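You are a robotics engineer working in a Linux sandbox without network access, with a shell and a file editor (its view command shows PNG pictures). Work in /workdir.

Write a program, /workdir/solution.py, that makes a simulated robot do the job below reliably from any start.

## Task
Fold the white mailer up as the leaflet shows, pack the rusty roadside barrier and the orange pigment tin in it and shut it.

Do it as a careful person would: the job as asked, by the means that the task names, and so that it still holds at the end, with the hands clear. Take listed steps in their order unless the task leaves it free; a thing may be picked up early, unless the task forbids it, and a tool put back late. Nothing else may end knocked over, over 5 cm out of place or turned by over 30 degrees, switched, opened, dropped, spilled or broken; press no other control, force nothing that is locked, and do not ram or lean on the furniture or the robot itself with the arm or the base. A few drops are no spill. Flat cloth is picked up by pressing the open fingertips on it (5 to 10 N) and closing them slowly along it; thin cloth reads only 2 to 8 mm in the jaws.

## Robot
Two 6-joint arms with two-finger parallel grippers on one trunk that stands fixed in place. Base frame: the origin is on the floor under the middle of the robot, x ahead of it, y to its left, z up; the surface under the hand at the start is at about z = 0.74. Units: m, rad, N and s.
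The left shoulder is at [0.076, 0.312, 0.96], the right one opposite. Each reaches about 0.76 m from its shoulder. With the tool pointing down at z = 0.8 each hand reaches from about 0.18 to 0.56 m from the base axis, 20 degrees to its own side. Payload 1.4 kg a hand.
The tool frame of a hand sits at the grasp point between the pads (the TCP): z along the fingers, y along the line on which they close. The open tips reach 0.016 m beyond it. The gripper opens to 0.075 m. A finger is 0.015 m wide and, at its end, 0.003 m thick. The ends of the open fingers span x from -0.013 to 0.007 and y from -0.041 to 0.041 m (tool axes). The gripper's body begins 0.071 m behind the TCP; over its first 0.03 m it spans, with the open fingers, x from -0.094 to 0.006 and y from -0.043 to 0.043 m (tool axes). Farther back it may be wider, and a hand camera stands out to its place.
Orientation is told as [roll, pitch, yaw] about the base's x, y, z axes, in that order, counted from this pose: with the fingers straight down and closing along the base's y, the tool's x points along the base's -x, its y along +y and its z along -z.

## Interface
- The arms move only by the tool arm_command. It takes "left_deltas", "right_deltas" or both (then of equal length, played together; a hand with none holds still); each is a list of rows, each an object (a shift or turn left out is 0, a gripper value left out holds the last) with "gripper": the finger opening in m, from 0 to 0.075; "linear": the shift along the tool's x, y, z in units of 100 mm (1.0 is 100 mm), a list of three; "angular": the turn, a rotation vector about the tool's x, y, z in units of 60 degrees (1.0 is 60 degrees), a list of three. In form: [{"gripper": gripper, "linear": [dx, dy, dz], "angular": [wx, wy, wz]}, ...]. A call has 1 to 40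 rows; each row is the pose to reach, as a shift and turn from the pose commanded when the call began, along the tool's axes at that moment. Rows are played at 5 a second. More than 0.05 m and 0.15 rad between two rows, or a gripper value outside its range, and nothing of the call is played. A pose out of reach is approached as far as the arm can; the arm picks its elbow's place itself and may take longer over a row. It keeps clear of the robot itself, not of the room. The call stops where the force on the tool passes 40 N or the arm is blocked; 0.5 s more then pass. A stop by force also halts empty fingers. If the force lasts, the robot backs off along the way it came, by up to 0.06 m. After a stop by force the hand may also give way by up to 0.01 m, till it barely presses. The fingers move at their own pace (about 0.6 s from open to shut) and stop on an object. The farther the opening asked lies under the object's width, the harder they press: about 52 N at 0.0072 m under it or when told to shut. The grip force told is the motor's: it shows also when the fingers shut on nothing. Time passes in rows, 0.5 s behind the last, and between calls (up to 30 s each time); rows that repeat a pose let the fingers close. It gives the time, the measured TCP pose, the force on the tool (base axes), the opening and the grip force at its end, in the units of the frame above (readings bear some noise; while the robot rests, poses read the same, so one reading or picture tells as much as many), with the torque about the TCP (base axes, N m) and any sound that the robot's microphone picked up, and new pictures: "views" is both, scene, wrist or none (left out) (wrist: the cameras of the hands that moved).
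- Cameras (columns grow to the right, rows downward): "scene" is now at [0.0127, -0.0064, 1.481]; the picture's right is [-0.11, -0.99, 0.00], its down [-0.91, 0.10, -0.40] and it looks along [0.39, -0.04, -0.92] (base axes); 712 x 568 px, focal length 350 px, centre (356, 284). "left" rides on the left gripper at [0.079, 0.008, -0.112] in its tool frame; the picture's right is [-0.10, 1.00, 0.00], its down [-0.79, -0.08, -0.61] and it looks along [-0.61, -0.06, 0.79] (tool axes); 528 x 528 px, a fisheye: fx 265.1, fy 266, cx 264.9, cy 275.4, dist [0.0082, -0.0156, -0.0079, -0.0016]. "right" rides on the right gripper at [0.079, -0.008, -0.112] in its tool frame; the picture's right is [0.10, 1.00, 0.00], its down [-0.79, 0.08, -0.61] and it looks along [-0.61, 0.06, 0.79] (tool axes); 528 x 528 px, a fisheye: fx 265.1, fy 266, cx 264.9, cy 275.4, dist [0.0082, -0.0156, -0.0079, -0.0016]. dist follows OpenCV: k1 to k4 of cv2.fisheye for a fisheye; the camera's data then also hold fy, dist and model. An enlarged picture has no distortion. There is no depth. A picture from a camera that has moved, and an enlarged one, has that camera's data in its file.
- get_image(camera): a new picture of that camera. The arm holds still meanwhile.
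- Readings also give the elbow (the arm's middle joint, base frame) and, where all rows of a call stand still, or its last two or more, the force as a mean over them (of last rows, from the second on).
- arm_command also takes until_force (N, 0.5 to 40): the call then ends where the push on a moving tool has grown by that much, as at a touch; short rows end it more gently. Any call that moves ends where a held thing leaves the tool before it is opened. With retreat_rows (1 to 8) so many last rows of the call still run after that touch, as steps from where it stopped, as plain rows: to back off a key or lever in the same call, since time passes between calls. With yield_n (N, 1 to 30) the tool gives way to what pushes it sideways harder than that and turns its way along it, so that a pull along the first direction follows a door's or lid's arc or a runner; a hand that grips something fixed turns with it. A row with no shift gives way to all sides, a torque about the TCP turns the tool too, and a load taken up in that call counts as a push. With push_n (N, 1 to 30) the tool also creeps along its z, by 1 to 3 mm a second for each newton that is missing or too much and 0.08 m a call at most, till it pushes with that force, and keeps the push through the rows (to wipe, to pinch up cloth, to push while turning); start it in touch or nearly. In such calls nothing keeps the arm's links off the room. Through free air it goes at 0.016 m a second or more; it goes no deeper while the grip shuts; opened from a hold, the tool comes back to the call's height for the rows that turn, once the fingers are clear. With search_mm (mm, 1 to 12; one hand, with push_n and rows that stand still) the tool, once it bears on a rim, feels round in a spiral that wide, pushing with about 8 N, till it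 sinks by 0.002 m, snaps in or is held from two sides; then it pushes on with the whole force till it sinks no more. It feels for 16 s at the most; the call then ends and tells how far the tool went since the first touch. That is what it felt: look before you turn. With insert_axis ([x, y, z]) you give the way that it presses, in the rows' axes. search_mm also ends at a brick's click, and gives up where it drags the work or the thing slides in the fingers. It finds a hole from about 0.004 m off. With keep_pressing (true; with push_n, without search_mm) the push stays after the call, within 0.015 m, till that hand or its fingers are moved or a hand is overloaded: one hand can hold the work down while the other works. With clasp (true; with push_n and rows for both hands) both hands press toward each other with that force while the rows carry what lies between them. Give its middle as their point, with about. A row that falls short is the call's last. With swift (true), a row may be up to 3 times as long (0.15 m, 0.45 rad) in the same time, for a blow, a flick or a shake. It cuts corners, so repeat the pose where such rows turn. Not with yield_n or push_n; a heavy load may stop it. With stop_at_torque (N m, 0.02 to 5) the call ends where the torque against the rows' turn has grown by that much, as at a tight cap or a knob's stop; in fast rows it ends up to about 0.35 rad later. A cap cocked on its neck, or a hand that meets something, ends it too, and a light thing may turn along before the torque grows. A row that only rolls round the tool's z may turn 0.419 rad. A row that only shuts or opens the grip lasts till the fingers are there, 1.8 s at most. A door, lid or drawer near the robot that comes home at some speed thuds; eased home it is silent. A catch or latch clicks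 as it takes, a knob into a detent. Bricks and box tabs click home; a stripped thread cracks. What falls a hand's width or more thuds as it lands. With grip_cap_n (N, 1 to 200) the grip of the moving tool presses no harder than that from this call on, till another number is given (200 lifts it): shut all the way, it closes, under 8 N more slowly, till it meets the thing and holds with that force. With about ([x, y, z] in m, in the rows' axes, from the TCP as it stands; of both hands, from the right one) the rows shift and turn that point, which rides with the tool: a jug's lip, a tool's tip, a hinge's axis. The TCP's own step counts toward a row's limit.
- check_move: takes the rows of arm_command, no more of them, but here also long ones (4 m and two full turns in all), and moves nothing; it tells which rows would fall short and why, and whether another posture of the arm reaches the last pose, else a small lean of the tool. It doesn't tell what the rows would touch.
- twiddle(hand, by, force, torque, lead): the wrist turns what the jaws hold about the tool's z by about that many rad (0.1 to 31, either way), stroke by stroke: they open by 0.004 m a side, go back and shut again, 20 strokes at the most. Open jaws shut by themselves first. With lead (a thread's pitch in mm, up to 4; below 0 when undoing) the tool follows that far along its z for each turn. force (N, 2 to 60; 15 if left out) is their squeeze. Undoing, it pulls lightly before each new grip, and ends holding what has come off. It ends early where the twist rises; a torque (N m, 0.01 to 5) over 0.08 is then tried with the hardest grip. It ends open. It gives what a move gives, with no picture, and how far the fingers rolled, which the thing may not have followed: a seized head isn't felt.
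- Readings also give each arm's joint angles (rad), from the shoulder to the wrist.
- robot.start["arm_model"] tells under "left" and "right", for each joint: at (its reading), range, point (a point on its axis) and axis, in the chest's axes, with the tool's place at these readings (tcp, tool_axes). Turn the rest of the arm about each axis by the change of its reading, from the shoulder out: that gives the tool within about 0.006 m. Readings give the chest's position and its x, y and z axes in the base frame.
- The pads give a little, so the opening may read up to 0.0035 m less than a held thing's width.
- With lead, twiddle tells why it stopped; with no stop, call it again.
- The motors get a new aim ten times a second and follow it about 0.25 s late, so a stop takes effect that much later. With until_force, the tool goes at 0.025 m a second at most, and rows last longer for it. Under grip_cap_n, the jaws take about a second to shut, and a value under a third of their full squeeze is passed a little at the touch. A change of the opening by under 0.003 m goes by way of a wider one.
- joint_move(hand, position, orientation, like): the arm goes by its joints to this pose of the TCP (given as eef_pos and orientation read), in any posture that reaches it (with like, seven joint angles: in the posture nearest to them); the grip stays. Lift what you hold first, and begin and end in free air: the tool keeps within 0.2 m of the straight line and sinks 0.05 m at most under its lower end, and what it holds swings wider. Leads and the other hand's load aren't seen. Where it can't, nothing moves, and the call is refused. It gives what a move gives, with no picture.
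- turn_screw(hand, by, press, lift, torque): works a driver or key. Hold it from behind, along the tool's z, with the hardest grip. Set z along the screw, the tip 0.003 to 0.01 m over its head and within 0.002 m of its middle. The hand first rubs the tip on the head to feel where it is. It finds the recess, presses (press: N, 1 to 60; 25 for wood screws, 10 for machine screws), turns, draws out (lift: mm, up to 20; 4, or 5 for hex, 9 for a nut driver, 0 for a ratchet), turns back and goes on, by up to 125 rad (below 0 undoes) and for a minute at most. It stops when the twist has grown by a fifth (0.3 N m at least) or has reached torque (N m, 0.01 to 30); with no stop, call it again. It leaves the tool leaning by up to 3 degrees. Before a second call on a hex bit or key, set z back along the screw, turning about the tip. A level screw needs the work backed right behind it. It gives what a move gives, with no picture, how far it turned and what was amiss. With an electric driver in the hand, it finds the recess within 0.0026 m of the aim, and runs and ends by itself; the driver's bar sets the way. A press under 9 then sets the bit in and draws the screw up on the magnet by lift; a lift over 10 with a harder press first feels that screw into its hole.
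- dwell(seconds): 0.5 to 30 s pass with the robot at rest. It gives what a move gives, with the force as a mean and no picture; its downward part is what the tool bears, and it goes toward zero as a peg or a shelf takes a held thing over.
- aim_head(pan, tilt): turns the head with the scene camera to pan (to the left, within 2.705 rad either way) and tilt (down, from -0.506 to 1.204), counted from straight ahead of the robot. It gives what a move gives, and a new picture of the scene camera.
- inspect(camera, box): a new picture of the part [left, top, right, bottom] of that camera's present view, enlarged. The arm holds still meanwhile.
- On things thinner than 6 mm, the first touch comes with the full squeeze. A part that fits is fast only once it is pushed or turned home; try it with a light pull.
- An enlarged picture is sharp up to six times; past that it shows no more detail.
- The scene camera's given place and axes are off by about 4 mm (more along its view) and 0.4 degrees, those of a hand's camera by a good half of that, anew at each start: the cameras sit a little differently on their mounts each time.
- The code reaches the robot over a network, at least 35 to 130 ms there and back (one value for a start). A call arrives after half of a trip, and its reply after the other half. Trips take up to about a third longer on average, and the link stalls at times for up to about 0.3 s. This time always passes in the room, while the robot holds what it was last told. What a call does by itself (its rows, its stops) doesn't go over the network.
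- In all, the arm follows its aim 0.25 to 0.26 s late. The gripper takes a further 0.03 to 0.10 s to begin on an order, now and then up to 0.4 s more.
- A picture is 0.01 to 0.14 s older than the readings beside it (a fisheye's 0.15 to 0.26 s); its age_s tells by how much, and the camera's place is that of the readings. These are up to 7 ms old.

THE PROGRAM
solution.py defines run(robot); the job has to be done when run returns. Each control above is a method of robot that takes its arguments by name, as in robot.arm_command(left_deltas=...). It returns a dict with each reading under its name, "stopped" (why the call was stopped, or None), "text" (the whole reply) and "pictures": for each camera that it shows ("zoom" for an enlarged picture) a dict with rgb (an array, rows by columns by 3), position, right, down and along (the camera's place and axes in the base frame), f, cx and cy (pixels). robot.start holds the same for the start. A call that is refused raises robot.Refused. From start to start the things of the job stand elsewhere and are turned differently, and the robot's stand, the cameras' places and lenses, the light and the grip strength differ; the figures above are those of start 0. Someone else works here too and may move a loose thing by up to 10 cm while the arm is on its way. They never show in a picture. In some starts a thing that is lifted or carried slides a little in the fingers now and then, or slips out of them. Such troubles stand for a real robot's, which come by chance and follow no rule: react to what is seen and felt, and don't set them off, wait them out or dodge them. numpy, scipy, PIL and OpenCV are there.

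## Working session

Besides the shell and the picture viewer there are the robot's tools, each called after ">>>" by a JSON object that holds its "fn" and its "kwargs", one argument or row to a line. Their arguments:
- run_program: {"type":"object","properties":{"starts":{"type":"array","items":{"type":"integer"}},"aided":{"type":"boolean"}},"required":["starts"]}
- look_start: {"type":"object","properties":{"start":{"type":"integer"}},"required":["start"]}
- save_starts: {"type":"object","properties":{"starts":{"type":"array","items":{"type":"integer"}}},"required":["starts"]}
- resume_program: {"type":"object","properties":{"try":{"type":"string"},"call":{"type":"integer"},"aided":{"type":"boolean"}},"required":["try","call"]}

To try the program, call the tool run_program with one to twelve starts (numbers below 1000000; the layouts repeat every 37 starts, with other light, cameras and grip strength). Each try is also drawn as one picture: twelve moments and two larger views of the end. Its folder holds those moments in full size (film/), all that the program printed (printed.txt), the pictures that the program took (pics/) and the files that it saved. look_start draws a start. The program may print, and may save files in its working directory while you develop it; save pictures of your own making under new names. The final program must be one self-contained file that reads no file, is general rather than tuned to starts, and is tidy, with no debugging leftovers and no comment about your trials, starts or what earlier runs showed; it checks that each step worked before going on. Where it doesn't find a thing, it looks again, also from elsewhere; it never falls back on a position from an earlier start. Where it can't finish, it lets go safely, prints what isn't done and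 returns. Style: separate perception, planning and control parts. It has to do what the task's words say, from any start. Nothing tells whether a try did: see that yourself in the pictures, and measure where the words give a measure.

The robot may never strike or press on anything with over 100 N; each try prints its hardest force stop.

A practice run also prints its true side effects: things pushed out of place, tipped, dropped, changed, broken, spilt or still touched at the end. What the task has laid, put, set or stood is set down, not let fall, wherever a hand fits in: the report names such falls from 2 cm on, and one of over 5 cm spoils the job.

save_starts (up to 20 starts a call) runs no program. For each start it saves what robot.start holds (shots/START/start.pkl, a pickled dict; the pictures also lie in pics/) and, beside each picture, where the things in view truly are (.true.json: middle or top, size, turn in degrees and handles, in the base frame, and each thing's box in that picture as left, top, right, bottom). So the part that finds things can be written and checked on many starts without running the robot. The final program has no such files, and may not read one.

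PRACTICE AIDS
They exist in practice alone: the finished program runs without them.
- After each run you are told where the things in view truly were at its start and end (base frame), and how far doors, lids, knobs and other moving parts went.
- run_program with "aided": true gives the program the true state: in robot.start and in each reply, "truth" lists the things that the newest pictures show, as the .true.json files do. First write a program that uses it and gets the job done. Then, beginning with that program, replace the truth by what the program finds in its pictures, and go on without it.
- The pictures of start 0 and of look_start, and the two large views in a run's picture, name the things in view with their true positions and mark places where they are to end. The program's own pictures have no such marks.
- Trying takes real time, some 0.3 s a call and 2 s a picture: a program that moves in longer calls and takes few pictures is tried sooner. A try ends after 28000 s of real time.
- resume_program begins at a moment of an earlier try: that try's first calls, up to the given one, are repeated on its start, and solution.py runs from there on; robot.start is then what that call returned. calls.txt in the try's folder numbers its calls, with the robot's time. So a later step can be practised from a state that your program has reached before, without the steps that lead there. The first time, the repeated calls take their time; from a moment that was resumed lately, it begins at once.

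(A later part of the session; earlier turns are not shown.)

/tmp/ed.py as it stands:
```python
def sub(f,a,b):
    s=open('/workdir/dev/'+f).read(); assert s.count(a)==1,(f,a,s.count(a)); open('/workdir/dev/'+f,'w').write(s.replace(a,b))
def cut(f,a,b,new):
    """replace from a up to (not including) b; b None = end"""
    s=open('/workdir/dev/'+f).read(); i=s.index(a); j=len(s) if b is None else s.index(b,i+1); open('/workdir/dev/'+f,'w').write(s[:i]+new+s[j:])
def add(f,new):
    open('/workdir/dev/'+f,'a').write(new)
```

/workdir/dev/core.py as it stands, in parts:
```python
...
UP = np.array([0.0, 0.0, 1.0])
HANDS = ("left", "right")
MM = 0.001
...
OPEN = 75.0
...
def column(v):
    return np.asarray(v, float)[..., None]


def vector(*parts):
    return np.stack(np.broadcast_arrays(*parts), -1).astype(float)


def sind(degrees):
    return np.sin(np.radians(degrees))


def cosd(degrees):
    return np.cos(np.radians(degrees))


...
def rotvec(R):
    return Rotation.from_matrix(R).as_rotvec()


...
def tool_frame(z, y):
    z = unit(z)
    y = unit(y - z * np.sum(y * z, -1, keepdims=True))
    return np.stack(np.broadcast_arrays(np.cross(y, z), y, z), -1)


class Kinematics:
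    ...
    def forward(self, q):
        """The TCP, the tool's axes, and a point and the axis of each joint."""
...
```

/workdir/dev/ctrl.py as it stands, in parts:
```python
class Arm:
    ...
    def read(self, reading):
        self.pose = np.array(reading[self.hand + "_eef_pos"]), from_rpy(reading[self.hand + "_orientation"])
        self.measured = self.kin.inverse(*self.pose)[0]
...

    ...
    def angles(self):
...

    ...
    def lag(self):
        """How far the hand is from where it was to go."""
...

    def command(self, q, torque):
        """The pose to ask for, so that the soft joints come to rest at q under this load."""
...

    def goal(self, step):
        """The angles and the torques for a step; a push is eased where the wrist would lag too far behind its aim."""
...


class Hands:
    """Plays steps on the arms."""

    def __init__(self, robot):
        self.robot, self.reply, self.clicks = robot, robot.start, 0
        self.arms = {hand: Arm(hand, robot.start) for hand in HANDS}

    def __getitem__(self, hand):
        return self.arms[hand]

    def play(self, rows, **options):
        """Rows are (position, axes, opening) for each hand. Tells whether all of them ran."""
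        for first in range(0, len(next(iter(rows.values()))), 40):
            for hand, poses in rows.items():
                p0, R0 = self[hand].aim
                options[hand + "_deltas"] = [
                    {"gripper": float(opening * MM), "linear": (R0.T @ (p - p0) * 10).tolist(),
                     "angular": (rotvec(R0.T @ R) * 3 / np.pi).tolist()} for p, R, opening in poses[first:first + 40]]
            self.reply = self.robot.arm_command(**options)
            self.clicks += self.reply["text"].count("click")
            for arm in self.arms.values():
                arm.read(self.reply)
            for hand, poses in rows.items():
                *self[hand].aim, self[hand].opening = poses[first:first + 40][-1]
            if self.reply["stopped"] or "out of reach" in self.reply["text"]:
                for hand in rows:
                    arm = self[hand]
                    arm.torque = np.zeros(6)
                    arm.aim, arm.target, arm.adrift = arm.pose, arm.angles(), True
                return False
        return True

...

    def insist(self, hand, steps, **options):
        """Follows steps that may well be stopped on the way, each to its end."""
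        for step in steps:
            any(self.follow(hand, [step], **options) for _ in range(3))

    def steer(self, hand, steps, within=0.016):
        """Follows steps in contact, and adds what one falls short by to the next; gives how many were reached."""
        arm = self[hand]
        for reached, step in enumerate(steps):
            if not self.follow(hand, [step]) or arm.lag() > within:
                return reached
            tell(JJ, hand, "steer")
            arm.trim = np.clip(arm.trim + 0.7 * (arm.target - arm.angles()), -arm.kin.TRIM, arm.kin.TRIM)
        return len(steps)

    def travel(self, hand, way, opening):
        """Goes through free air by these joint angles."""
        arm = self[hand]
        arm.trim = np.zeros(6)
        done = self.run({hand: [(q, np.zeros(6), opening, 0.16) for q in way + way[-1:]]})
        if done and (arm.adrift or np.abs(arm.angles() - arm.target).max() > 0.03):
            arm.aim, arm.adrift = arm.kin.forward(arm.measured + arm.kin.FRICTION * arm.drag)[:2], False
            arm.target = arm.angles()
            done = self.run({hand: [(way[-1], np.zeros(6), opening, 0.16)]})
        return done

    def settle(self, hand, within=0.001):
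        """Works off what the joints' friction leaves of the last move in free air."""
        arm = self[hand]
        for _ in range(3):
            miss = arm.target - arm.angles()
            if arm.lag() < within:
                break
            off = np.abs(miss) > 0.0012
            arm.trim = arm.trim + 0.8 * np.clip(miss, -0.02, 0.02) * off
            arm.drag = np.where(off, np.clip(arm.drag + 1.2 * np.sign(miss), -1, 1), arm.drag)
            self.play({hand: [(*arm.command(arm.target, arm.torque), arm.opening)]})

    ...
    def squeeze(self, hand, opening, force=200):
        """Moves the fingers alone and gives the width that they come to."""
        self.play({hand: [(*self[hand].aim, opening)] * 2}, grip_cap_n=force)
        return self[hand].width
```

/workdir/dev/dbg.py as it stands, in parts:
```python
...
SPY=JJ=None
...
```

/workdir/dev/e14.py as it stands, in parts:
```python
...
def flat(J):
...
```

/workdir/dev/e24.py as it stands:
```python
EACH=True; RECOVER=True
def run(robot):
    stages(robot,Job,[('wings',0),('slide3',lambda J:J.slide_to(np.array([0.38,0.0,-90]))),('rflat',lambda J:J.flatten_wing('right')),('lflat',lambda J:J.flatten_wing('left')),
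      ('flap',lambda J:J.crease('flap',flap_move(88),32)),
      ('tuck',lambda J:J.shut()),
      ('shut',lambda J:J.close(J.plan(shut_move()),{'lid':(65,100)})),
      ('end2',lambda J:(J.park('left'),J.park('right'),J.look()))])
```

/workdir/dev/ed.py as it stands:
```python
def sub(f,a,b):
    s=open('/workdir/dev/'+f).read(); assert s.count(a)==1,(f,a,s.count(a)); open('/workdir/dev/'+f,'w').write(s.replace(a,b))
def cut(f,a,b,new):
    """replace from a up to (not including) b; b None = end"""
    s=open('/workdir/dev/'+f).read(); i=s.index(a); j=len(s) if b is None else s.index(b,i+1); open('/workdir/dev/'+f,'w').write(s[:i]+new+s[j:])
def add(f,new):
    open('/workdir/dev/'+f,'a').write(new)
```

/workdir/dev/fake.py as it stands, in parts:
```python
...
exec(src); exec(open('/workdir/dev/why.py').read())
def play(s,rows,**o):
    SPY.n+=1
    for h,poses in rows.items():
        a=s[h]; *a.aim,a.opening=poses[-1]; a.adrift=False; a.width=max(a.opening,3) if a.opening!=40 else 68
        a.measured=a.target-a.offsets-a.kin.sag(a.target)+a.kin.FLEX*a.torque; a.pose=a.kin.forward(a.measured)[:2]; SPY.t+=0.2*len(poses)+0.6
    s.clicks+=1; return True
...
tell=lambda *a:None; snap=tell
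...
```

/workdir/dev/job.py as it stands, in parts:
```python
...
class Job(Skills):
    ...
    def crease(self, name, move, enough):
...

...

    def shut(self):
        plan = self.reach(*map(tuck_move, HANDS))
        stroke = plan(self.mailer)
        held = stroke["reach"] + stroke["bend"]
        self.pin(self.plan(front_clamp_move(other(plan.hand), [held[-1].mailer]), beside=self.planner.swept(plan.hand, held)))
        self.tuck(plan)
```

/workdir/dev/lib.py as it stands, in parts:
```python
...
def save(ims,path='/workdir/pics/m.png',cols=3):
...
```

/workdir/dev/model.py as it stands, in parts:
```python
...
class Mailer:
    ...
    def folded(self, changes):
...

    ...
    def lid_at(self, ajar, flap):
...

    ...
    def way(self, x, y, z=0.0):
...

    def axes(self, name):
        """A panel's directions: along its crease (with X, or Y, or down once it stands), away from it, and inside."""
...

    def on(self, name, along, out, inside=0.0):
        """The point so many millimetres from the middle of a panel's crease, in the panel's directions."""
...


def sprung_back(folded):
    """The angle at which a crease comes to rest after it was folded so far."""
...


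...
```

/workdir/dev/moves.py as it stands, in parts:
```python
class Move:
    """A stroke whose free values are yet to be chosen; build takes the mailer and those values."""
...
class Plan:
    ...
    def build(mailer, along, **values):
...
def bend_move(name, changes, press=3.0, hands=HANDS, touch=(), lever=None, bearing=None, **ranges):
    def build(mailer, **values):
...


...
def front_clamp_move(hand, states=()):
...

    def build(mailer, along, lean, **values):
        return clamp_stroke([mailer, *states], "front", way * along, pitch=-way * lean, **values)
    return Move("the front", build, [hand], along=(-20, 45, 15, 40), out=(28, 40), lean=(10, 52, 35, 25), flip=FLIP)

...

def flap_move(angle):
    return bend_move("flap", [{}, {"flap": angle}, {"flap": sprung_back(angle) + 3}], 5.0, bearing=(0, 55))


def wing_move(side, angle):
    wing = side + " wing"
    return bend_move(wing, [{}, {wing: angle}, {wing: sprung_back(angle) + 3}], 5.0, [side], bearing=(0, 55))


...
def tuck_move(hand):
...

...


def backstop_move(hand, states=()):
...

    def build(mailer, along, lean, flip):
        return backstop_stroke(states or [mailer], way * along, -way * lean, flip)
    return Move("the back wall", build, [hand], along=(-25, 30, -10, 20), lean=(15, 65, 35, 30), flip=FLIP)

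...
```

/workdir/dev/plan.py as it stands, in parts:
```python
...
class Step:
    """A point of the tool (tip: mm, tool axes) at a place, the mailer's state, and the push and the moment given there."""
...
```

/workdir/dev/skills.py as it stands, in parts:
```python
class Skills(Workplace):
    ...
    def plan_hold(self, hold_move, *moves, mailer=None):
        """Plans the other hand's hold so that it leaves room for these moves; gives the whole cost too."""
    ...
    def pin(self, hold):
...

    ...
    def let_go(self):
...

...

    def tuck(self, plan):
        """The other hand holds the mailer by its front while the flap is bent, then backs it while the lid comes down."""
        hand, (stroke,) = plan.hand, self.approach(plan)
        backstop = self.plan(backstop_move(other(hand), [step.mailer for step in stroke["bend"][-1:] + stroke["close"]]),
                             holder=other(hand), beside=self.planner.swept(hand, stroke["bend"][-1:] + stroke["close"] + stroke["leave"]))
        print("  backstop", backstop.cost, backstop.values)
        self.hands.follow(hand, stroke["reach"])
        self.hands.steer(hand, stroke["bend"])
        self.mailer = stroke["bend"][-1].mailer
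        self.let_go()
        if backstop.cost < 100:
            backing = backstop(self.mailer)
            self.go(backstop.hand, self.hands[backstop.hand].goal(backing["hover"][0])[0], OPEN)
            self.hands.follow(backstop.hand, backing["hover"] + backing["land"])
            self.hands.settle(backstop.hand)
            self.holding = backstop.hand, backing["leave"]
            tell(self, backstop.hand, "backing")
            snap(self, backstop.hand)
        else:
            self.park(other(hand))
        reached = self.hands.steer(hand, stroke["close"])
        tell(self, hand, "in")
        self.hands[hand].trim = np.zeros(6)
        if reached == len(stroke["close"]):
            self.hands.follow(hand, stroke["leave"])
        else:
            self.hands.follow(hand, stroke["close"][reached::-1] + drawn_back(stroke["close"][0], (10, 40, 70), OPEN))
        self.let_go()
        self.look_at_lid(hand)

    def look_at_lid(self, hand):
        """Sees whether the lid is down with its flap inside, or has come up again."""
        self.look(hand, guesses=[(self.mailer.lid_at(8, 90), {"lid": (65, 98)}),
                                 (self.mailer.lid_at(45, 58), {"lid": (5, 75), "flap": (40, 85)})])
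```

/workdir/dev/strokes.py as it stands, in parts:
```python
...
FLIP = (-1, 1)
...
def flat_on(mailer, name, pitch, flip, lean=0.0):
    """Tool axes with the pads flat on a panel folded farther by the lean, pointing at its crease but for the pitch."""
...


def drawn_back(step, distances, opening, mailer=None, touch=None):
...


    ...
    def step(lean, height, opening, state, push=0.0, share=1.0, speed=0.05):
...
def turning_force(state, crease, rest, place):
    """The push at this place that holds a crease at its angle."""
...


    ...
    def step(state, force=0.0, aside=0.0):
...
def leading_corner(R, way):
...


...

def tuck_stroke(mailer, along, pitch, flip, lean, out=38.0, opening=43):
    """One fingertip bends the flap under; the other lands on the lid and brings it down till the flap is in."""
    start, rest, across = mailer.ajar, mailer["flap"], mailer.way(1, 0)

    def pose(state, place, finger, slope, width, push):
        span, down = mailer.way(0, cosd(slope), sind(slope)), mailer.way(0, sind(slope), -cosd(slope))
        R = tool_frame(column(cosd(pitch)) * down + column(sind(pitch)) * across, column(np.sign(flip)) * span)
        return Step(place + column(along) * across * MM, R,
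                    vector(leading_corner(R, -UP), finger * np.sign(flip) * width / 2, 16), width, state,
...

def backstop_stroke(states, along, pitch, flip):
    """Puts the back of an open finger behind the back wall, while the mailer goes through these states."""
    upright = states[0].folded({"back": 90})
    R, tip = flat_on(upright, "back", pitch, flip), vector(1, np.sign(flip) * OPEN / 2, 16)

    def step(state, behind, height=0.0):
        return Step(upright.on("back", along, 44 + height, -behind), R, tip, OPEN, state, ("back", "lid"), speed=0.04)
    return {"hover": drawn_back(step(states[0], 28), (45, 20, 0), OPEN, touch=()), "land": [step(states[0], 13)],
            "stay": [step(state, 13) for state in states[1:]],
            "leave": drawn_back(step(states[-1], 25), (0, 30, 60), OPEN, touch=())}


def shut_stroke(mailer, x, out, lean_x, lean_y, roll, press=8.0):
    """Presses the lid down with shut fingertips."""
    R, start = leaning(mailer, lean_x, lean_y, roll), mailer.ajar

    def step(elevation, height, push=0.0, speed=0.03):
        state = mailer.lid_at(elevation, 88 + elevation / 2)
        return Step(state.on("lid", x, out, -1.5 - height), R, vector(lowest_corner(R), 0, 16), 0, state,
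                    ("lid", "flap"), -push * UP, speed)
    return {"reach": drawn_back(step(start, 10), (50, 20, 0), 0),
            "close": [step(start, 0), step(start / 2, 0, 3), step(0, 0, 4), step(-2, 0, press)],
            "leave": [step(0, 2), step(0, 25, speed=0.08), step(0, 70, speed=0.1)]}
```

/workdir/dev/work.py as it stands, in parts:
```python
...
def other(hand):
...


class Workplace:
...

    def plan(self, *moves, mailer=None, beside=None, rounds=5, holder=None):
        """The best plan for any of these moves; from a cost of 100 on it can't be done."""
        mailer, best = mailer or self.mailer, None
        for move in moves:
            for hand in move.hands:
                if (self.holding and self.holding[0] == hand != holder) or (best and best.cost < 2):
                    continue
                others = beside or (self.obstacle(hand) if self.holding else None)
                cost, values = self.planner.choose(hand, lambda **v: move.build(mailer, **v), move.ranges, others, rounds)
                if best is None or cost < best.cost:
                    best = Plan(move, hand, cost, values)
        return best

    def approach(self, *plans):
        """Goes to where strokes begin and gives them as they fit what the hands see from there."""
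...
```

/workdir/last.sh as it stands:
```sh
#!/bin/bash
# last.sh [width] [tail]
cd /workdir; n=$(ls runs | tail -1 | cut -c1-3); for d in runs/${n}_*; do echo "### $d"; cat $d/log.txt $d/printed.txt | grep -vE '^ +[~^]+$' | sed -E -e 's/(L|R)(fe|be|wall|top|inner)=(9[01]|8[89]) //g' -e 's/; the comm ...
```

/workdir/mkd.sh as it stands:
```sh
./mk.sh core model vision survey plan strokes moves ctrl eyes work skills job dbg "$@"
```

View /workdir/pics/m.png

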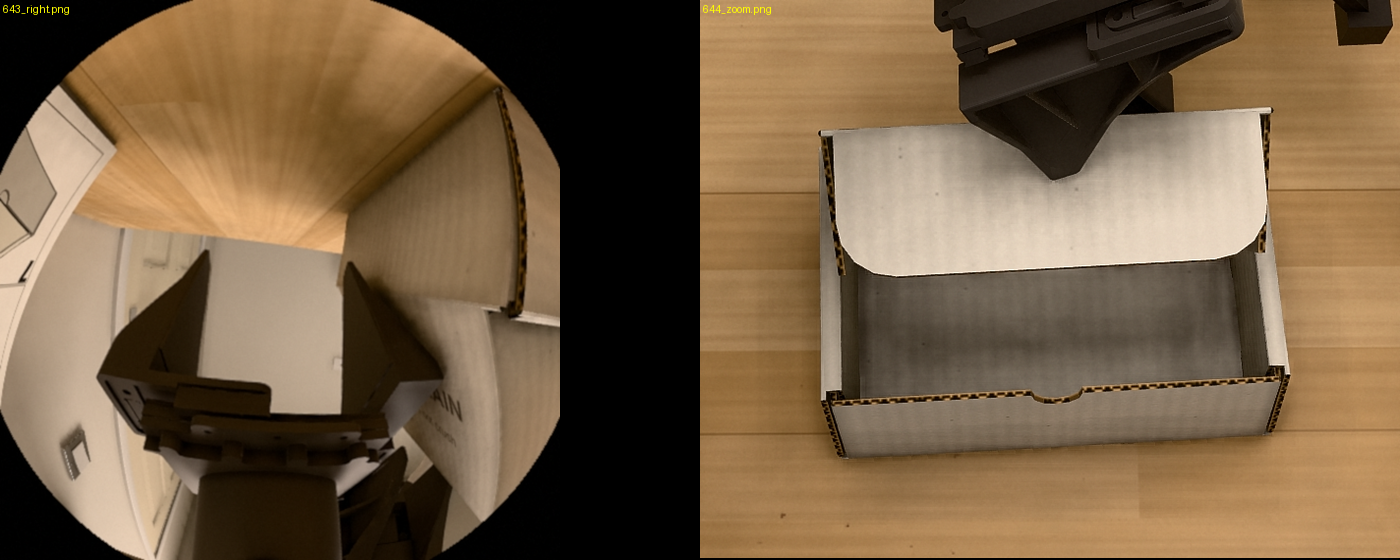

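```bash
cd /workdir
cat > /tmp/p.py <<'EOF'
from ed import *
cut('strokes.py','def tuck_stroke','def backstop_stroke','''def tuck_stroke(mailer, along, pitch, flip, lean, out=40.0, narrow=44):
    """One fingertip bends the flap under; the other lands on the lid and brings it down till the flap is in."""
    start, rest, across = mailer.ajar, mailer["flap"], mailer.way(1, 0)

    def pose(state, place, finger, slope, opening, push):
        span, down = mailer.way(0, cosd(slope), sind(slope)), mailer.way(0, sind(slope), -cosd(slope))
        R = tool_frame(column(cosd(pitch)) * down + column(sind(pitch)) * across, column(np.sign(flip)) * span)
        return Step(place + column(along) * across * MM, R,
                    vector(leading_corner(R, -UP), finger * np.sign(flip) * opening / 2, 16), opening, state,
                    ("flap", "lid"), push, 0.04)

    def on_flap(elevation, flap, slope, opening, lift=0.0):
        state = mailer.lid_at(elevation, flap)
        place = state.on("flap", 0, out + max(100 - flap, 0) / 8, -1.5 - lift)
        push = turning_force(state, "flap", rest, place) + state.axes("lid")[2] * 1.2 * (opening == narrow)
        return pose(state, place, -1, slope, opening, push)

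    def astride(elevation, flap=113):
        depth = out * sind(flap) + 1.5 - 1.5 * cosd(flap)
        return on_flap(elevation, flap, max(np.degrees(np.arcsin(depth / narrow)) - elevation, 0), narrow)

    def on_lid(elevation, slope, force, lift=0.0):
        state = mailer.lid_at(elevation, 100)
        return pose(state, state.on("lid", 0, 62, -1.5 - lift), 1, slope, 66, mailer.way(0, -force / 4, -force))
    return {"reach": drawn_back(on_flap(start, rest, lean, 60, 7), (45, 20, 0), 60),
            "close": [on_flap(start - 2, rest + 4, lean, 60), on_flap(start - 8, (rest + 104) / 2, lean / 2, 60),
                      on_flap(start - 10, 100, 0, 60), astride(start - 14, 108),
                      *(astride(e) for e in np.linspace(start - 14, 23, 7)[1:])],
            "leave": [on_lid(19, 18, 3), on_lid(12, 4, 4), *(on_lid(12, 4, 0, lift) for lift in (6, 30, 70))]}


''')
sub('strokes.py','''    return {"hover": drawn_back(step(states[0], 28), (45, 20, 0), OPEN, touch=()), "land": [step(states[0], 13)],
            "stay": [step(state, 13) for state in states[1:]],''','''    return {"hover": drawn_back(step(states[0], 30), (45, 20, 0), OPEN, touch=()), "land": [step(states[0], 15)],
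            "stay": [step(state, 15) for state in states[1:]],''')
sub('strokes.py','''    def step(state, behind, height=0.0):
        return Step(upright.on("back", along, 44 + height, -behind)''','''    def step(state, behind):
        return Step(upright.on("back", along, 40, -behind)''')
sub('moves.py','return backstop_stroke(states or [mailer], way','return backstop_stroke([mailer, *states], way')
cut('moves.py','def flap_move','def wing_move','''def flap_move(angle):
    """Bends the flap with the lid led back a little, so that the hand needn't point upward."""
    return bend_move("flap", [{}, {"lid": -20, "flap": angle}, {"lid": -4, "flap": sprung_back(angle) + 3}], 5.0, bearing=(0, 55))


''')
cut('skills.py','    def tuck','    def look_at_lid','''    def tuck(self, plan):
        hand, (stroke,) = plan.hand, self.approach(plan)
        self.hands.follow(hand, stroke["reach"])
        reached = self.hands.steer(hand, stroke["close"])
        self.hands[hand].trim = np.zeros(6)
        if reached == len(stroke["close"]):
            self.hands.follow(hand, stroke["leave"])
        else:
            self.hands.follow(hand, stroke["close"][reached::-1] + stroke["reach"][::-1])
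        self.let_go()
        self.look_at_lid(hand)

''')
cut('job.py','    def shut',None,'''    def shut(self):
        self.pin(min((self.plan_hold(backstop_move, tuck_move(hand)) for hand in HANDS), key=lambda pair: pair[0])[1])
        self.tuck(self.plan(tuck_move(other(self.holding[0]))))
''')
sub('work.py','''beside=None, rounds=5, holder=None):''','''beside=None, rounds=5):''')
sub('work.py','''if (self.holding and self.holding[0] == hand != holder) or (best''','''if (self.holding and self.holding[0] == hand) or (best''')
cut('ctrl.py','    def play','    def insist','''    def play(self, hand, rows, **options):
        """Rows are (position, axes, opening). Tells whether all of them ran."""
        arm = self[hand]
        rows = bridged([(*arm.aim, arm.opening)] + rows)
        for first in range(0, len(rows), 40):
            part, (p0, R0) = rows[first:first + 40], arm.aim
            options[hand + "_deltas"] = [{"gripper": float(opening * MM), "linear": (R0.T @ (p - p0) * 10).tolist(),
                                          "angular": (rotvec(R0.T @ R) * 3 / np.pi).tolist()} for p, R, opening in part]
            self.reply = self.robot.arm_command(**options)
            self.clicks += self.reply["text"].count("click")
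            for each in self.arms.values():
                each.read(self.reply)
            *arm.aim, arm.opening = part[-1]
            if self.reply["stopped"] or "out of reach" in self.reply["text"]:
                arm.torque = np.zeros(6)
                arm.aim, arm.target, arm.adrift = arm.pose, arm.angles(), True
                return False
        return True

    def run(self, hand, goals, **options):
        """Goals are (angles, torques, opening, speed)."""
        arm, rows = self[hand], []
        for q, torque, opening, speed in goals:
            ends = np.array([arm.target + arm.torque / arm.kin.STIFFNESS, q + torque / arm.kin.STIFFNESS])
            p, R = arm.kin.forward(np.linspace(*ends, 9))[:2]
            shift = 8 * np.linalg.norm(np.diff(p, axis=0), axis=1).max()
            turn = 8 * np.linalg.norm(rotvec(R[1:] @ R[:-1].transpose(0, 2, 1)), axis=1).max()
            count = max(1, int(np.ceil(max(shift / (0.2 * speed), turn / min(0.1, 2 * speed)))))
            legs = zip(np.linspace(arm.target, q, count + 1)[1:], np.linspace(arm.torque, torque, count + 1)[1:])
            rows += [(*arm.command(*leg), opening) for leg in legs]
        return self.play(hand, rows, **options)

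    def follow(self, hand, steps, **options):
        return self.run(hand, [self[hand].goal(step) for step in steps], **options)

''')
sub('ctrl.py','''            if not self.follow(hand, [step]) or arm.lag() > within:
                return reached
            tell(JJ, hand, "steer")
''','''            done = self.follow(hand, [step])
            tell(JJ, hand, "steer")
            if not done or arm.lag() > within:
                return reached
''')
sub('ctrl.py','self.run({hand: [(q, np.zeros(6), opening, 0.16) for q in way + way[-1:]]})','self.run(hand, [(q, np.zeros(6), opening, 0.16) for q in way + way[-1:]])')
sub('ctrl.py','self.run({hand: [(way[-1], np.zeros(6), opening, 0.16)]})','self.run(hand, [(way[-1], np.zeros(6), opening, 0.16)])')
sub('ctrl.py','self.play({hand: [(*arm.command(arm.target, arm.torque), arm.opening)]})','self.play(hand, [(*arm.command(arm.target, arm.torque), arm.opening)])')
sub('ctrl.py','self.play({hand: [(*self[hand].aim, opening)] * 2}, grip_cap_n=force)','self.play(hand, [(*self[hand].aim, opening)] * 2, grip_cap_n=force)')
sub('ctrl.py','class Hands:','''def bridged(rows):
    """The rows after the first, with more between those that lie too far apart to be played."""
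    dense = []
    for (p0, R0, _), (p1, R1, opening) in zip(rows[:-1], rows[1:]):
        turn = rotvec(R1 @ R0.T)
        count = 1 + int(max(np.linalg.norm(p1 - p0) / 0.048, np.linalg.norm(turn) / 0.145))
        dense += [(p0 + share * (p1 - p0), cv2.Rodrigues(share * turn)[0] @ R0, opening)
                  for share in np.arange(1, count + 1) / count]
    return dense


class Hands:''')
sub('fake.py','''def play(s,rows,**o):
    SPY.n+=1
    for h,poses in rows.items():''','''def play(s,hh,rows,**o):
    SPY.n+=1
    for h,poses in [(hh,rows)]:''')
sub('e24.py',"('tuck',","('flap2',lambda J:J.crease('flap',flap_move(110),50)),('tuck',")
EOF
PYTHONPATH=dev python3 /tmp/p.py;  ./mkd.sh e24 && WHY=6 python3 dev/fake.py $(cat resume.txt) 2>&1 | cut -c1-220 | tail -40
```

```text
stay: J6=114 finger/right wall:-1.1, J6=114 finger/right wall:-1.1, J6=114 finger/right wall:-1.1, J6=114 finger/right wall:-1.1
leave: J6=114 finger/back:-0.3, J6=111 cam/arm:0.4, .
  plan L 2.5 along=-12 tilt=31 lean=10 flip=1 1.3s
  plan R 163.3 along=-12 lean=48 flip=-0 1.8s
hover: J6=109 finger/lid:-0.7, J6=113 finger/lid:-0.3, J6=115 finger/lid:-0.0
land: J6=116 finger/right wall:-1.3
stay: J6=116 finger/right wall:-1.3, J6=116 finger/right wall:-1.3, J6=116 finger/right wall:-1.3, J6=116 finger/right wall:-1.3
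leave: J6=115 finger/back:-0.3, J6=112 finger/back:0.3, .
  plan R 0.4 along=1 tilt=26 lean=13 flip=-0 1.1s
  plan L 176.9 along=-8 lean=65 flip=-1 1.6s
hover:  finger/lid:-1.7,  finger/lid:-1.5,  finger/lid:-1.3
land:  body/lid:-0.8
stay:  body/lid:-0.0,  cam/table:0.2,  cam/table:0.2,  cam/table:0.2
leave:  cam/table:0.2, ., .
  plan R 0.4 along=0 tilt=25 lean=14 flip=-0 1.1s
  plan L 153.2 along=-7 lean=40 flip=1 2.0s
hover: J6=-111 finger/lid:-1.0, J6=-113 finger/lid:-0.5, J6=-115 finger/lid:-0.2
land: J6=-116 finger/left wall:-1.1
stay: J6=-116 finger/left wall:-1.1, J6=-116 finger/left wall:-1.1, J6=-116 finger/left wall:-1.1, J6=-116 finger/left wall:-1.1
leave: J6=-115 finger/back:-0.3, J6=-112 cam/arm:0.4, J6=-110 cam/arm:0.6
  plan R 3.3 along=13 tilt=36 lean=9 flip=-0 1.9s
  plan L 157.0 along=-8 lean=43 flip=0 2.6s
hover: J6=-111 finger/lid:-0.8, J6=-113 finger/lid:-0.5, J6=-115 finger/lid:-0.1
land: J6=-116 finger/left back ear:-1.2
stay: J6=-116 finger/left back ear:-1.2, J6=-116 finger/left back ear:-1.2, J6=-116 finger/left back ear:-1.2, J6=-116 finger/left back ear:-1.2
leave: J6=-115 finger/back:-0.4, J6=-112 finger/back:0.3, .
  plan R 1.2 along=5 tilt=32 lean=10 flip=-1 1.1s
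  plan L 159.4 along=5 lean=48 flip=0 1.1s
hover:  finger/lid:0.1, J6=-112 finger/lid:-0.3, J6=-114 finger/lid:-0.0
land: J6=-115 finger/left back ear:-1.3
stay: J6=-115 finger/left back ear:-1.3, J6=-115 finger/left back ear:-1.3, J6=-115 finger/left back ear:-1.3, J6=-115 finger/left back ear:-1.3
leave: J6=-114 finger/back:-0.3, J6=-111, .
Traceback (most recent call last):
  File "<string>", line 2160, in stages
  File "<string>", line 2178, in <lambda>
  File "<string>", line 2063, in shut
  File "<string>", line 1830, in pin
  File "<string>", line 1763, in approach
sol.Stuck: no hand can get at the back wall
```

```bash
cd /workdir && cat > /tmp/p.py <<'EOF'
from ed import *
cut('strokes.py','def backstop_stroke','def shut_stroke','''def backstop_stroke(states, along, pitch, flip, away):
    """Puts the back of an open fingertip behind the back wall, while the mailer goes through these states."""
    wall = states[0].folded({"back": 85})
    R = flat_on(wall, "back", pitch, flip)
    R = np.swapaxes(rot_each(R[..., 0], away * np.sign(flip)), -1, -2) @ R

    def step(state, gap):
        return Step(wall.on("back", along, 35, -4.5 - gap), R, vector(1, np.sign(flip) * OPEN / 2, 16), OPEN, state,
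                    ("back",), speed=0.04)
    return {"hover": drawn_back(step(states[0], 18), (45, 20, 0), OPEN, touch=()), "land": [step(states[0], 3)],
            "stay": [step(state, 3) for state in states[1:]],
            "leave": drawn_back(step(states[-1], 14), (0, 30, 60), OPEN, touch=())}


''')
sub('strokes.py','''    R = flat_on(wall, "back", pitch, flip)
    R = np.swapaxes(rot_each(R[..., 0], away * np.sign(flip)), -1, -2) @ R
''','''    flat, inside = flat_on(wall, "back", pitch, flip), wall.axes("back")[2]
    R = tool_frame(flat[..., 2] + column(np.tan(np.radians(away))) * inside, flat[..., 1])
''')
sub('moves.py','''    def build(mailer, along, lean, flip):
        return backstop_stroke([mailer, *states], way * along, -way * lean, flip)
    return Move("the back wall", build, [hand], along=(-25, 30, -10, 20), lean=(15, 65, 35, 30), flip=FLIP)''','''    def build(mailer, along, lean, **values):
        return backstop_stroke([mailer, *states], way * along, -way * lean, **values)
    return Move("the back wall", build, [hand], along=(-15, 30, 0, 15), lean=(15, 65, 40, 30), away=(10, 40, 15, 25), flip=FLIP)''')
EOF
PYTHONPATH=dev python3 /tmp/p.py; grep -n "def tool_frame" -A6 dev/core.py;  ./mkd.sh e24 && WHY=6 python3 dev/fake.py $(cat resume.txt) 2>&1 | cut -c1-220 | tail -30
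```

```text
57:def tool_frame(z, y):
58-    z = unit(z)
59-    y = unit(y - z * np.sum(y * z, -1, keepdims=True))
60-    return np.stack(np.broadcast_arrays(np.cross(y, z), y, z), -1)
61-
62-
63-class Kinematics:
stay:  finger/lid:0.6,  finger/lid:0.6,  finger/left back ear:0.6,  finger/left back ear:0.6
leave: far0.10 finger/table:0.5, far0.07, far0.03
  plan R 0.4 along=1 tilt=25 lean=15 flip=-1 1.1s
  plan L 13.9 along=7 lean=43 away=12 flip=1 1.2s
hover: far0.04, far0.07, far0.09 finger/table:0.2
land:  finger/lid:0.2
stay:  finger/table:0.4,  finger/table:0.4,  finger/table:0.4,  finger/table:0.4
leave: far0.11 finger/table:0.3, far0.08, far0.04
  plan R 0.4 along=0 tilt=25 lean=14 flip=-1 0.8s
  plan L 14.5 along=-1 lean=43 away=12 flip=1 1.2s
hover: far0.05, far0.08, far0.10 finger/table:0.1
land:  finger/lid:0.1
stay:  finger/lid:0.3,  finger/table:0.3,  finger/table:0.3,  finger/table:0.3
leave: far0.12 finger/table:0.2, far0.09, far0.06
  plan R 0.4 along=1 tilt=26 lean=14 flip=-0 0.8s
  plan L 13.9 along=9 lean=42 away=13 flip=1 1.2s
hover: far0.02, far0.05, far0.07 finger/table:0.3
land:  finger/lid:0.3
stay:  finger/table:0.5,  finger/table:0.5,  finger/table:0.5,  finger/table:0.5
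leave: far0.10 finger/table:0.4, far0.07, far0.02
  plan R 0.4 along=1 tilt=25 lean=15 flip=-0 0.9s
== tuck call 576 t=57 real=20
front=86 back=87 lid=-4 flap=59 Lfe=90 Lbe=90 Lwall=89 Ltop=90 Linner=90 Lwing=91 Rfe=90 Rbe=90 Rwall=90 Rtop=90 Rinner=90 Rwing=91 @385,3,-89
>> shut
  plan L 0.4 x=-12 out=100 lean_x=-7 lean_y=-8 roll=33 0.4s
== shut call 584 t=89 real=21
front=86 back=87 lid=93 flap=88 Lfe=90 Lbe=90 Lwall=89 Ltop=90 Linner=90 Lwing=91 Rfe=90 Rbe=90 Rwall=90 Rtop=90 Rinner=90 Rwing=91 @385,3,-89
>> end2
== end2 call 585 t=97 real=21
front=86 back=87 lid=93 flap=88 Lfe=90 Lbe=90 Lwall=89 Ltop=90 Linner=90 Lwing=91 Rfe=90 Rbe=90 Rwall=90 Rtop=90 Rinner=90 Rwing=91 @385,3,-89
```

```bash
cd /workdir && cat > /tmp/p.py <<'EOF'
from ed import *
sub('strokes.py','''wall.on("back", along, 35, -4.5 - gap)''','''wall.on("back", along, 42, -4.5 - gap)''')
sub('strokes.py','''("back",), speed=0.04)''','''("back", "lid"), speed=0.04)''')
sub('strokes.py','''(45, 20, 0), OPEN, touch=()), "land"''','''(35, 15, 0), OPEN, touch=()), "land"''')
sub('strokes.py','''(0, 30, 60), OPEN, touch=())}''','''(0, 20, 45), OPEN, touch=())}''')
EOF
PYTHONPATH=dev python3 /tmp/p.py;  ./mkd.sh e24 && python3 dev/fake.py $(cat resume.txt) 2>&1 | cut -c1-220 | grep plan
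```

```text
  plan L 0.0 along=-0 out=38 pitch=1 flip=-0 1.0s
  plan L 0.4 along=-0 tilt=26 lean=12 flip=1 1.0s
  plan R 7.0 along=-5 lean=59 away=10 flip=0 1.5s
  plan R 0.4 along=1 tilt=25 lean=14 flip=-0 0.9s
  plan L 2.8 along=4 lean=59 away=10 flip=-1 1.4s
  plan R 0.4 along=0 tilt=25 lean=14 flip=-1 1.1s
  plan L 0.3 x=-2 out=86 lean_x=-7 lean_y=-8 roll=37 0.5s
```

>>> {"fn": "resume_program", "kwargs": {
  "try": "052_start2",
  "call": 552,
  "aided": true
}}

```text
start 2: the program ran to its end; ended at 1301 s after 49 calls; force stops 0; side effects: none; picture: runs/059_start2/film.png
truly, at the start (base frame, m): white mailer middle [0.426, 0.18, 0.741], turned -42.0 degrees; rusty roadside barrier middle [0.4, -0.359, 0.752], turned 166.0 degrees; white mailer inside top [0.429, 0.183, 0.743], turned -42.0 degrees; orange pigment tin middle [0.401, -0.219, 0.749], turned 87.0 degrees; white mailer right front ear middle [0.454, 0.03, 0.741], turned to -0.0 degrees (shut 90.0, open 0.0); white mailer left inner wall middle [0.277, 0.317, 0.741], turned to 0.0 degrees (shut 90.0, open 0.0); white mailer left wall top middle [0.303, 0.293, 0.741], turned to 0.0 degrees (shut 90.0, open 0.0); white mailer left back ear middle [0.398, 0.331, 0.741], turned to 0.0 degrees (shut 90.0, open 0.0); white mailer left outer wall middle [0.329, 0.269, 0.741], turned to 0.0 degrees (shut 90.0, open 0.0); mailer leaflet middle [0.687, -0.216, 0.873], turned -95.0 degrees; white mailer front wall middle [0.363, 0.111, 0.741], turned to 0.0 degrees (shut 90.0, open 0.0); white mailer left lid wing middle [0.47, 0.394, 0.741], turned to 0.0 degrees (shut 90.0, open 0.0); white mailer right inner wall middle [0.576, 0.044, 0.741], turned to 0.0 degrees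 (shut 90.0, open 0.0); white mailer right wall top middle [0.549, 0.068, 0.741], turned to 0.0 degrees (shut 90.0, open 0.0); white mailer right outer wall middle [0.523, 0.092, 0.741], turned to 0.0 degrees (shut 90.0, open 0.0); white mailer left front ear middle [0.273, 0.194, 0.741], turned to -0.0 degrees (shut 90.0, open 0.0)
truly, at the end (base frame, m): white mailer middle [0.378, 0.0, 0.741], turned -88.0 degrees; rusty roadside barrier middle [0.4, -0.359, 0.752], turned 166.0 degrees; orange pigment tin middle [0.401, -0.219, 0.749], turned 87.0 degrees; green rag middle [0.377, -0.574, 0.761], its own corners [[0.382, -0.514, 0.742], [0.295, -0.549, 0.742], [0.452, -0.553, 0.764], [0.479, -0.562, 0.741]], 24% lying open
truly, parts that move: white mailer right front ear turns from 90 (shut) to 0 (open) degrees: -0 at the start, -0 to 89.5 on the way, 89.5 at the end; white mailer left inner wall turns from 90 (shut) to 0 (open) degrees: 0 at the start, 0 to 92.3 on the way, 92.3 at the end; white mailer left wall top turns from 90 (shut) to 0 (open) degrees: 0 at the start, 0 to 87.1 on the way, 87 at the end; white mailer left back ear turns from 90 (shut) to 0 (open) degrees: 0 at the start, 0 to 89.5 on the way, 89.5 at the end; white mailer left outer wall turns from 90 (shut) to 0 (open) degrees: 0 at the start, 0 to 89.5 on the way, 89.5 at the end; white mailer front wall turns from 90 (shut) to 0 (open) degrees: 0 at the start, 0 to 87.7 on the way, 87.6 at the end; white mailer left lid wing turns from 90 (shut) to 0 (open) degrees: 0 at the start, 0 to 92 on the way, 91.8 at the end; white mailer right inner wall turns from 90 (shut) to 0 (open) degrees: 0 at the start, 0 to 101.7 on the way, 101.7 at the end
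```

```bash
cd /workdir && ./last.sh 200 50
```

```text
### runs/059_start2
>> flap2
  plan(1) the flap L 0.0 along=-0 out=38 pitch=1 flip=-0
  [555] look 281/340 front=87 back=87 lid=-5 flap=46 Lwing=91 Rwing=91 @384,1,-89 | true: lid=1 flap=42 Rtop=78 Rinner=102 383,5,-88
  [557] gripped L tip[-1, 60, 212] err[-1, 3, -3] w=1.9 F[-1, -1, 1] | front=88 back=84 flap=43 Ltop=87 Linner=92 Lwing=92 Rtop=78 Rinner=102 Rwing=92 @384,6,-89
  [558] led L tip[-1, 66, 199] err[-1, 3, -1] w=1.9 F[1, 0, 6] | flap=73 @383,6,-89 z6 tilt5
  [559] led L tip[-1, 78, 182] err[-1, 3, 3] w=1.9 F[-1, -1, 7] | lid=2 flap=103 @382,7,-89 z12 tilt11
  [560] led L tip[-1, 62, 198] err[0, 4, -1] w=2.2 F[-1, 1, 3] | flap=76 @379,6,-89 z7 tilt6
  [561] led L tip[-2, 53, 208] err[-1, 3, -1] w=1.9 F[-4, -2, 0] | flap=57 @383,6,-89
  [564] look 219/269 front=87 back=87 lid=-6 flap=63 Lwing=91 Rwing=93 @384,3,-90 | true: lid=1 flap=51 Rtop=78 Rinner=102 383,6,-89
== flap2 call 564 t=1227 real=40
>> tuck
  plan(4) the back wall L 4.6 along=3 lean=60 away=10 flip=-1
  [567] look 210/391 front=86 back=87 lid=-5 flap=57 Lwing=91 Rwing=91 @385,3,-89 | true: lid=1 flap=51 Rtop=78 Rinner=102 383,6,-89
  [568] pinned L tip[-1, 113, 35] err[-3, 3, -1] w=74.5 F[1, 8, -1] | flap=51 @381,6,-88
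  plan(1) the flap R 0.4 along=-1 tilt=25 lean=15 flip=-1
  [571] look 350/394 front=86 back=87 flap=52 Lwing=91 Rwing=91 @383,1,-89 | true: lid=1 Rtop=78 Rinner=102 381,5,-88
  [573] steer R tip[-9, 68, 229] err[-2, 1, 3] w=59.9 F[-3, 3, 2] | flap=54 @381,5,-88
  [574] steer R tip[-9, 51, 205] err[-3, 2, 3] w=59.7 F[3, -6, 0] | lid=10 flap=74 @380,6,-88
  [575] steer R tip[-8, 50, 184] err[-2, 2, 4] w=59.9 F[2, -6, 2] | flap=96 @380,6,-88
  [576] steer R tip[-9, 34, 175] err[-2, 0, 3] w=44.0 F[3, -5, 2] | lid=15 flap=104 @380,6,-88
  [577] steer R tip[-9, 23, 162] err[-2, 4, 4] w=44.0 F[-5, 7, 5] | lid=19 flap=112 @380,6,-88
  [578] steer R tip[-9, 15, 152] err[-3, 9, 6] w=44.3 F[-6, 6, 5] | lid=25 flap=118 @380,6,-88
  [579] steer R tip[-8, -1, 139] err[-2, 7, 5] w=44.3 F[-2, 3, 5] | lid=37 @380,6,-88
  [580] steer R tip[-7, -17, 121] err[-1, 1, 1] w=44.3 F[-6, 4, 2] | lid=53 flap=114 @380,5,-88
  [581] steer R tip[-6, -26, 106] err[0, 1, 0] w=44.3 F[-2, 2, 1] | lid=64 @381,4,-88
  [582] steer R tip[-4, -31, 88] err[2, 0, -1] w=44.3 F[-1, 1, 3] | lid=75 flap=110 @383,2,-88
  [586] look 194/217 front=86 back=86 lid=88 flap=90 Lwing=91 Rwing=91 @380,-4,-89 | true: Rtop=78 378,0,-88
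  [586] look 123/197 front=86 back=87 lid=70 flap=39 Lwing=90 Rwing=91 @381,-3,-89 | true: lid=90 flap=88 Rtop=78 378,0,-88
== tuck call 586 t=1272 real=126
>> shut
  plan(1) the lid L 0.0 x=0 out=97 lean_x=-1 lean_y=0 roll=52
  [590] look 148/173 front=87 back=87 lid=88 flap=90 Lwing=91 Rwing=91 @380,-4,-89 | true: Rtop=78 Rinner=102 378,0,-88
  [592] close L tip[-2, -29, 77] err[-3, 3, 1] w=0.0 F[0, 0, 3] | lid=92 flap=86 @378,0,-88
  [593] close L tip[-3, -29, 66] err[-3, 3, -6] w=0.0 F[-1, 0, 2] | lid=98 flap=81 @378,0,-88
  [594] close L tip[-3, -30, 65] err[-3, 3, -3] w=0.0 F[-2, -1, 6] |  @378,0,-88
  [595] close L tip[-3, -30, 65] err[-3, 3, 1] w=0.0 F[1, 0, 11] |  @378,0,-88
  [599] look 147/173 front=87 back=87 lid=81 flap=88 Lwing=91 Rwing=91 @379,-4,-89 | true: lid=98 flap=81 Rtop=78 Rinner=102 378,0,-88
== shut call 599 t=1294 real=161
>> end2
  [601] look 119/124 front=87 back=86 lid=81 flap=88 Lwing=91 Rwing=91 @379,-3,-89 | true:  378,0,-88
== end2 call 601 t=1301 real=171
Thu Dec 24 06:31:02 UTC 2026
```

```bash
cd /workdir
cat dev/lib.py; sed -n 1,50p dev/vision.py; python3 - <<'EOF'
from PIL import Image
ims=[Image.open(f'/workdir/runs/050_start2/pics/{n}_right.png').convert('RGB') for n in (506,508,510,512)]
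M=Image.new('RGB',(1500,750))
for i,im in enumerate(ims[:2]): M.paste(im.crop((140,110,390,360)).resize((750,750),Image.LANCZOS),(750*i,0))
M.save('/workdir/pics/m.png')
EOF
```

```text
import json,sys,os,glob,pickle
from PIL import Image
for _f in os.environ.get('PARTS','core model vision').split(): exec(open(f'/workdir/dev/{_f}.py').read())
np.set_printoptions(precision=4, suppress=True, linewidth=200)
def loadpic(path):
    path=path[:-4] if path.endswith('.png') else path
    d=json.load(open(path+'.json')); d['rgb']=np.array(Image.open(path+'.png').convert('RGB')); return d
def overlay(view,m,scale=2,all=True):
    im=cv2.resize(view.rgb,None,fx=scale,fy=scale,interpolation=cv2.INTER_CUBIC).copy()
    panel,place,pix,nor=outline_in(view,m.frames)
    if len(pix):
      off,f=find_edges(view,pix,nor,3)
      for p,o,ff in zip(pix,off,f):
        c=(0,255,0) if ff and abs(o)<1.3 else (255,0,0)
        cv2.circle(im,tuple(np.round(((p+0.5)*scale-0.5)*16).astype(int).tolist()),16,c,-1,cv2.LINE_AA,4)
    return im
def save(ims,path='/workdir/pics/m.png',cols=3):
    h=max(i.shape[0] for i in ims); w=max(i.shape[1] for i in ims); cols=min(cols,len(ims))
    out=np.zeros((h*((len(ims)+cols-1)//cols),w*cols,3),np.uint8)
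    for k,i in enumerate(ims): out[k//cols*h:k//cols*h+i.shape[0],k%cols*w:k%cols*w+i.shape[1]]=i
    Image.fromarray(out).save(path)
def truth(s,cam='scene'):
    return {x['name']:x for x in json.load(open(f'/workdir/shots/{s}/pics/000_{cam}.true.json'))['things']}
def start(s): return pickle.load(open(f'/workdir/shots/{s}/start.pkl','rb'))
def recs(d):
    out=[]; f=open(d+'/rec.pkl','rb')
    try:
        while True: out.append(pickle.load(f))
    except EOFError: return out
def lastrun(): return sorted(glob.glob('/workdir/runs/*'))[-1]


class View:
    """One picture with its camera."""

    def __init__(self, picture):
        self.rgb = np.asarray(picture["rgb"])
        self.position = np.array(picture["position"], float)
        u, _, vt = np.linalg.svd(np.column_stack([picture[k] for k in ("right", "down", "along")]))
        self.R = u @ vt
        self.focal = np.array([picture["f"], picture.get("fy", picture["f"])])
        self.centre = np.array([picture["cx"], picture["cy"]])
        self.dist = picture["dist"] if picture.get("model") == "fisheye" else None
        smooth = cv2.GaussianBlur(self.rgb.astype(np.float32), (0, 0), 0.7) + 12
        self.tones = np.dstack([smooth[..., 2], np.log(smooth[..., 2] / smooth[..., 0])])
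        self.blocked = np.zeros(self.rgb.shape[:2], bool)
        self.spread = np.r_[[0.004] * 3, [0.007] * 3]
        self.hub = self.position.copy()

    def bend(self, angle):
        return angle * (1 + sum(k * angle ** (2 * i + 2) for i, k in enumerate(self.dist)))

    def project(self, points):
        c = (points - self.position) @ self.R
        if self.dist is None:
            return self.centre + self.focal * c[..., :2] / np.maximum(c[..., 2:], 1e-4)
        r = np.maximum(np.linalg.norm(c[..., :2], axis=-1, keepdims=True), 1e-9)
        return self.centre + self.focal * c[..., :2] / r * self.bend(np.minimum(np.arctan2(r, c[..., 2:]), 1.45))

    def rays(self, pixels):
        d = (np.asarray(pixels, float) - self.centre) / self.focal
        if self.dist is not None:
            r = np.maximum(np.linalg.norm(d, axis=-1, keepdims=True), 1e-9)
            table = np.linspace(0, 1.3, 200)
            d = d / r * np.tan(np.interp(r, self.bend(table), table))
        return np.concatenate([d, np.ones_like(d[..., :1])], -1) @ self.R.T

    def on_plane(self, pixels, z):
        d = self.rays(pixels)
        return self.position + d * (z - self.position[2]) / d[..., 2:]

    def sample(self, image, pixels):
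        pixels = pixels.astype(np.float32)
        return cv2.remap(image, pixels[..., 0], pixels[..., 1], cv2.INTER_LINEAR, borderMode=cv2.BORDER_REPLICATE)

    def sees(self, pixels):
        i = np.round(pixels).astype(int)
        ok = ((i >= 2) & (i < np.array(self.rgb.shape[1::-1]) - 2)).all(-1)
        ok[ok] = ~self.blocked[i[ok][:, 1], i[ok][:, 0]]
        return ok
```

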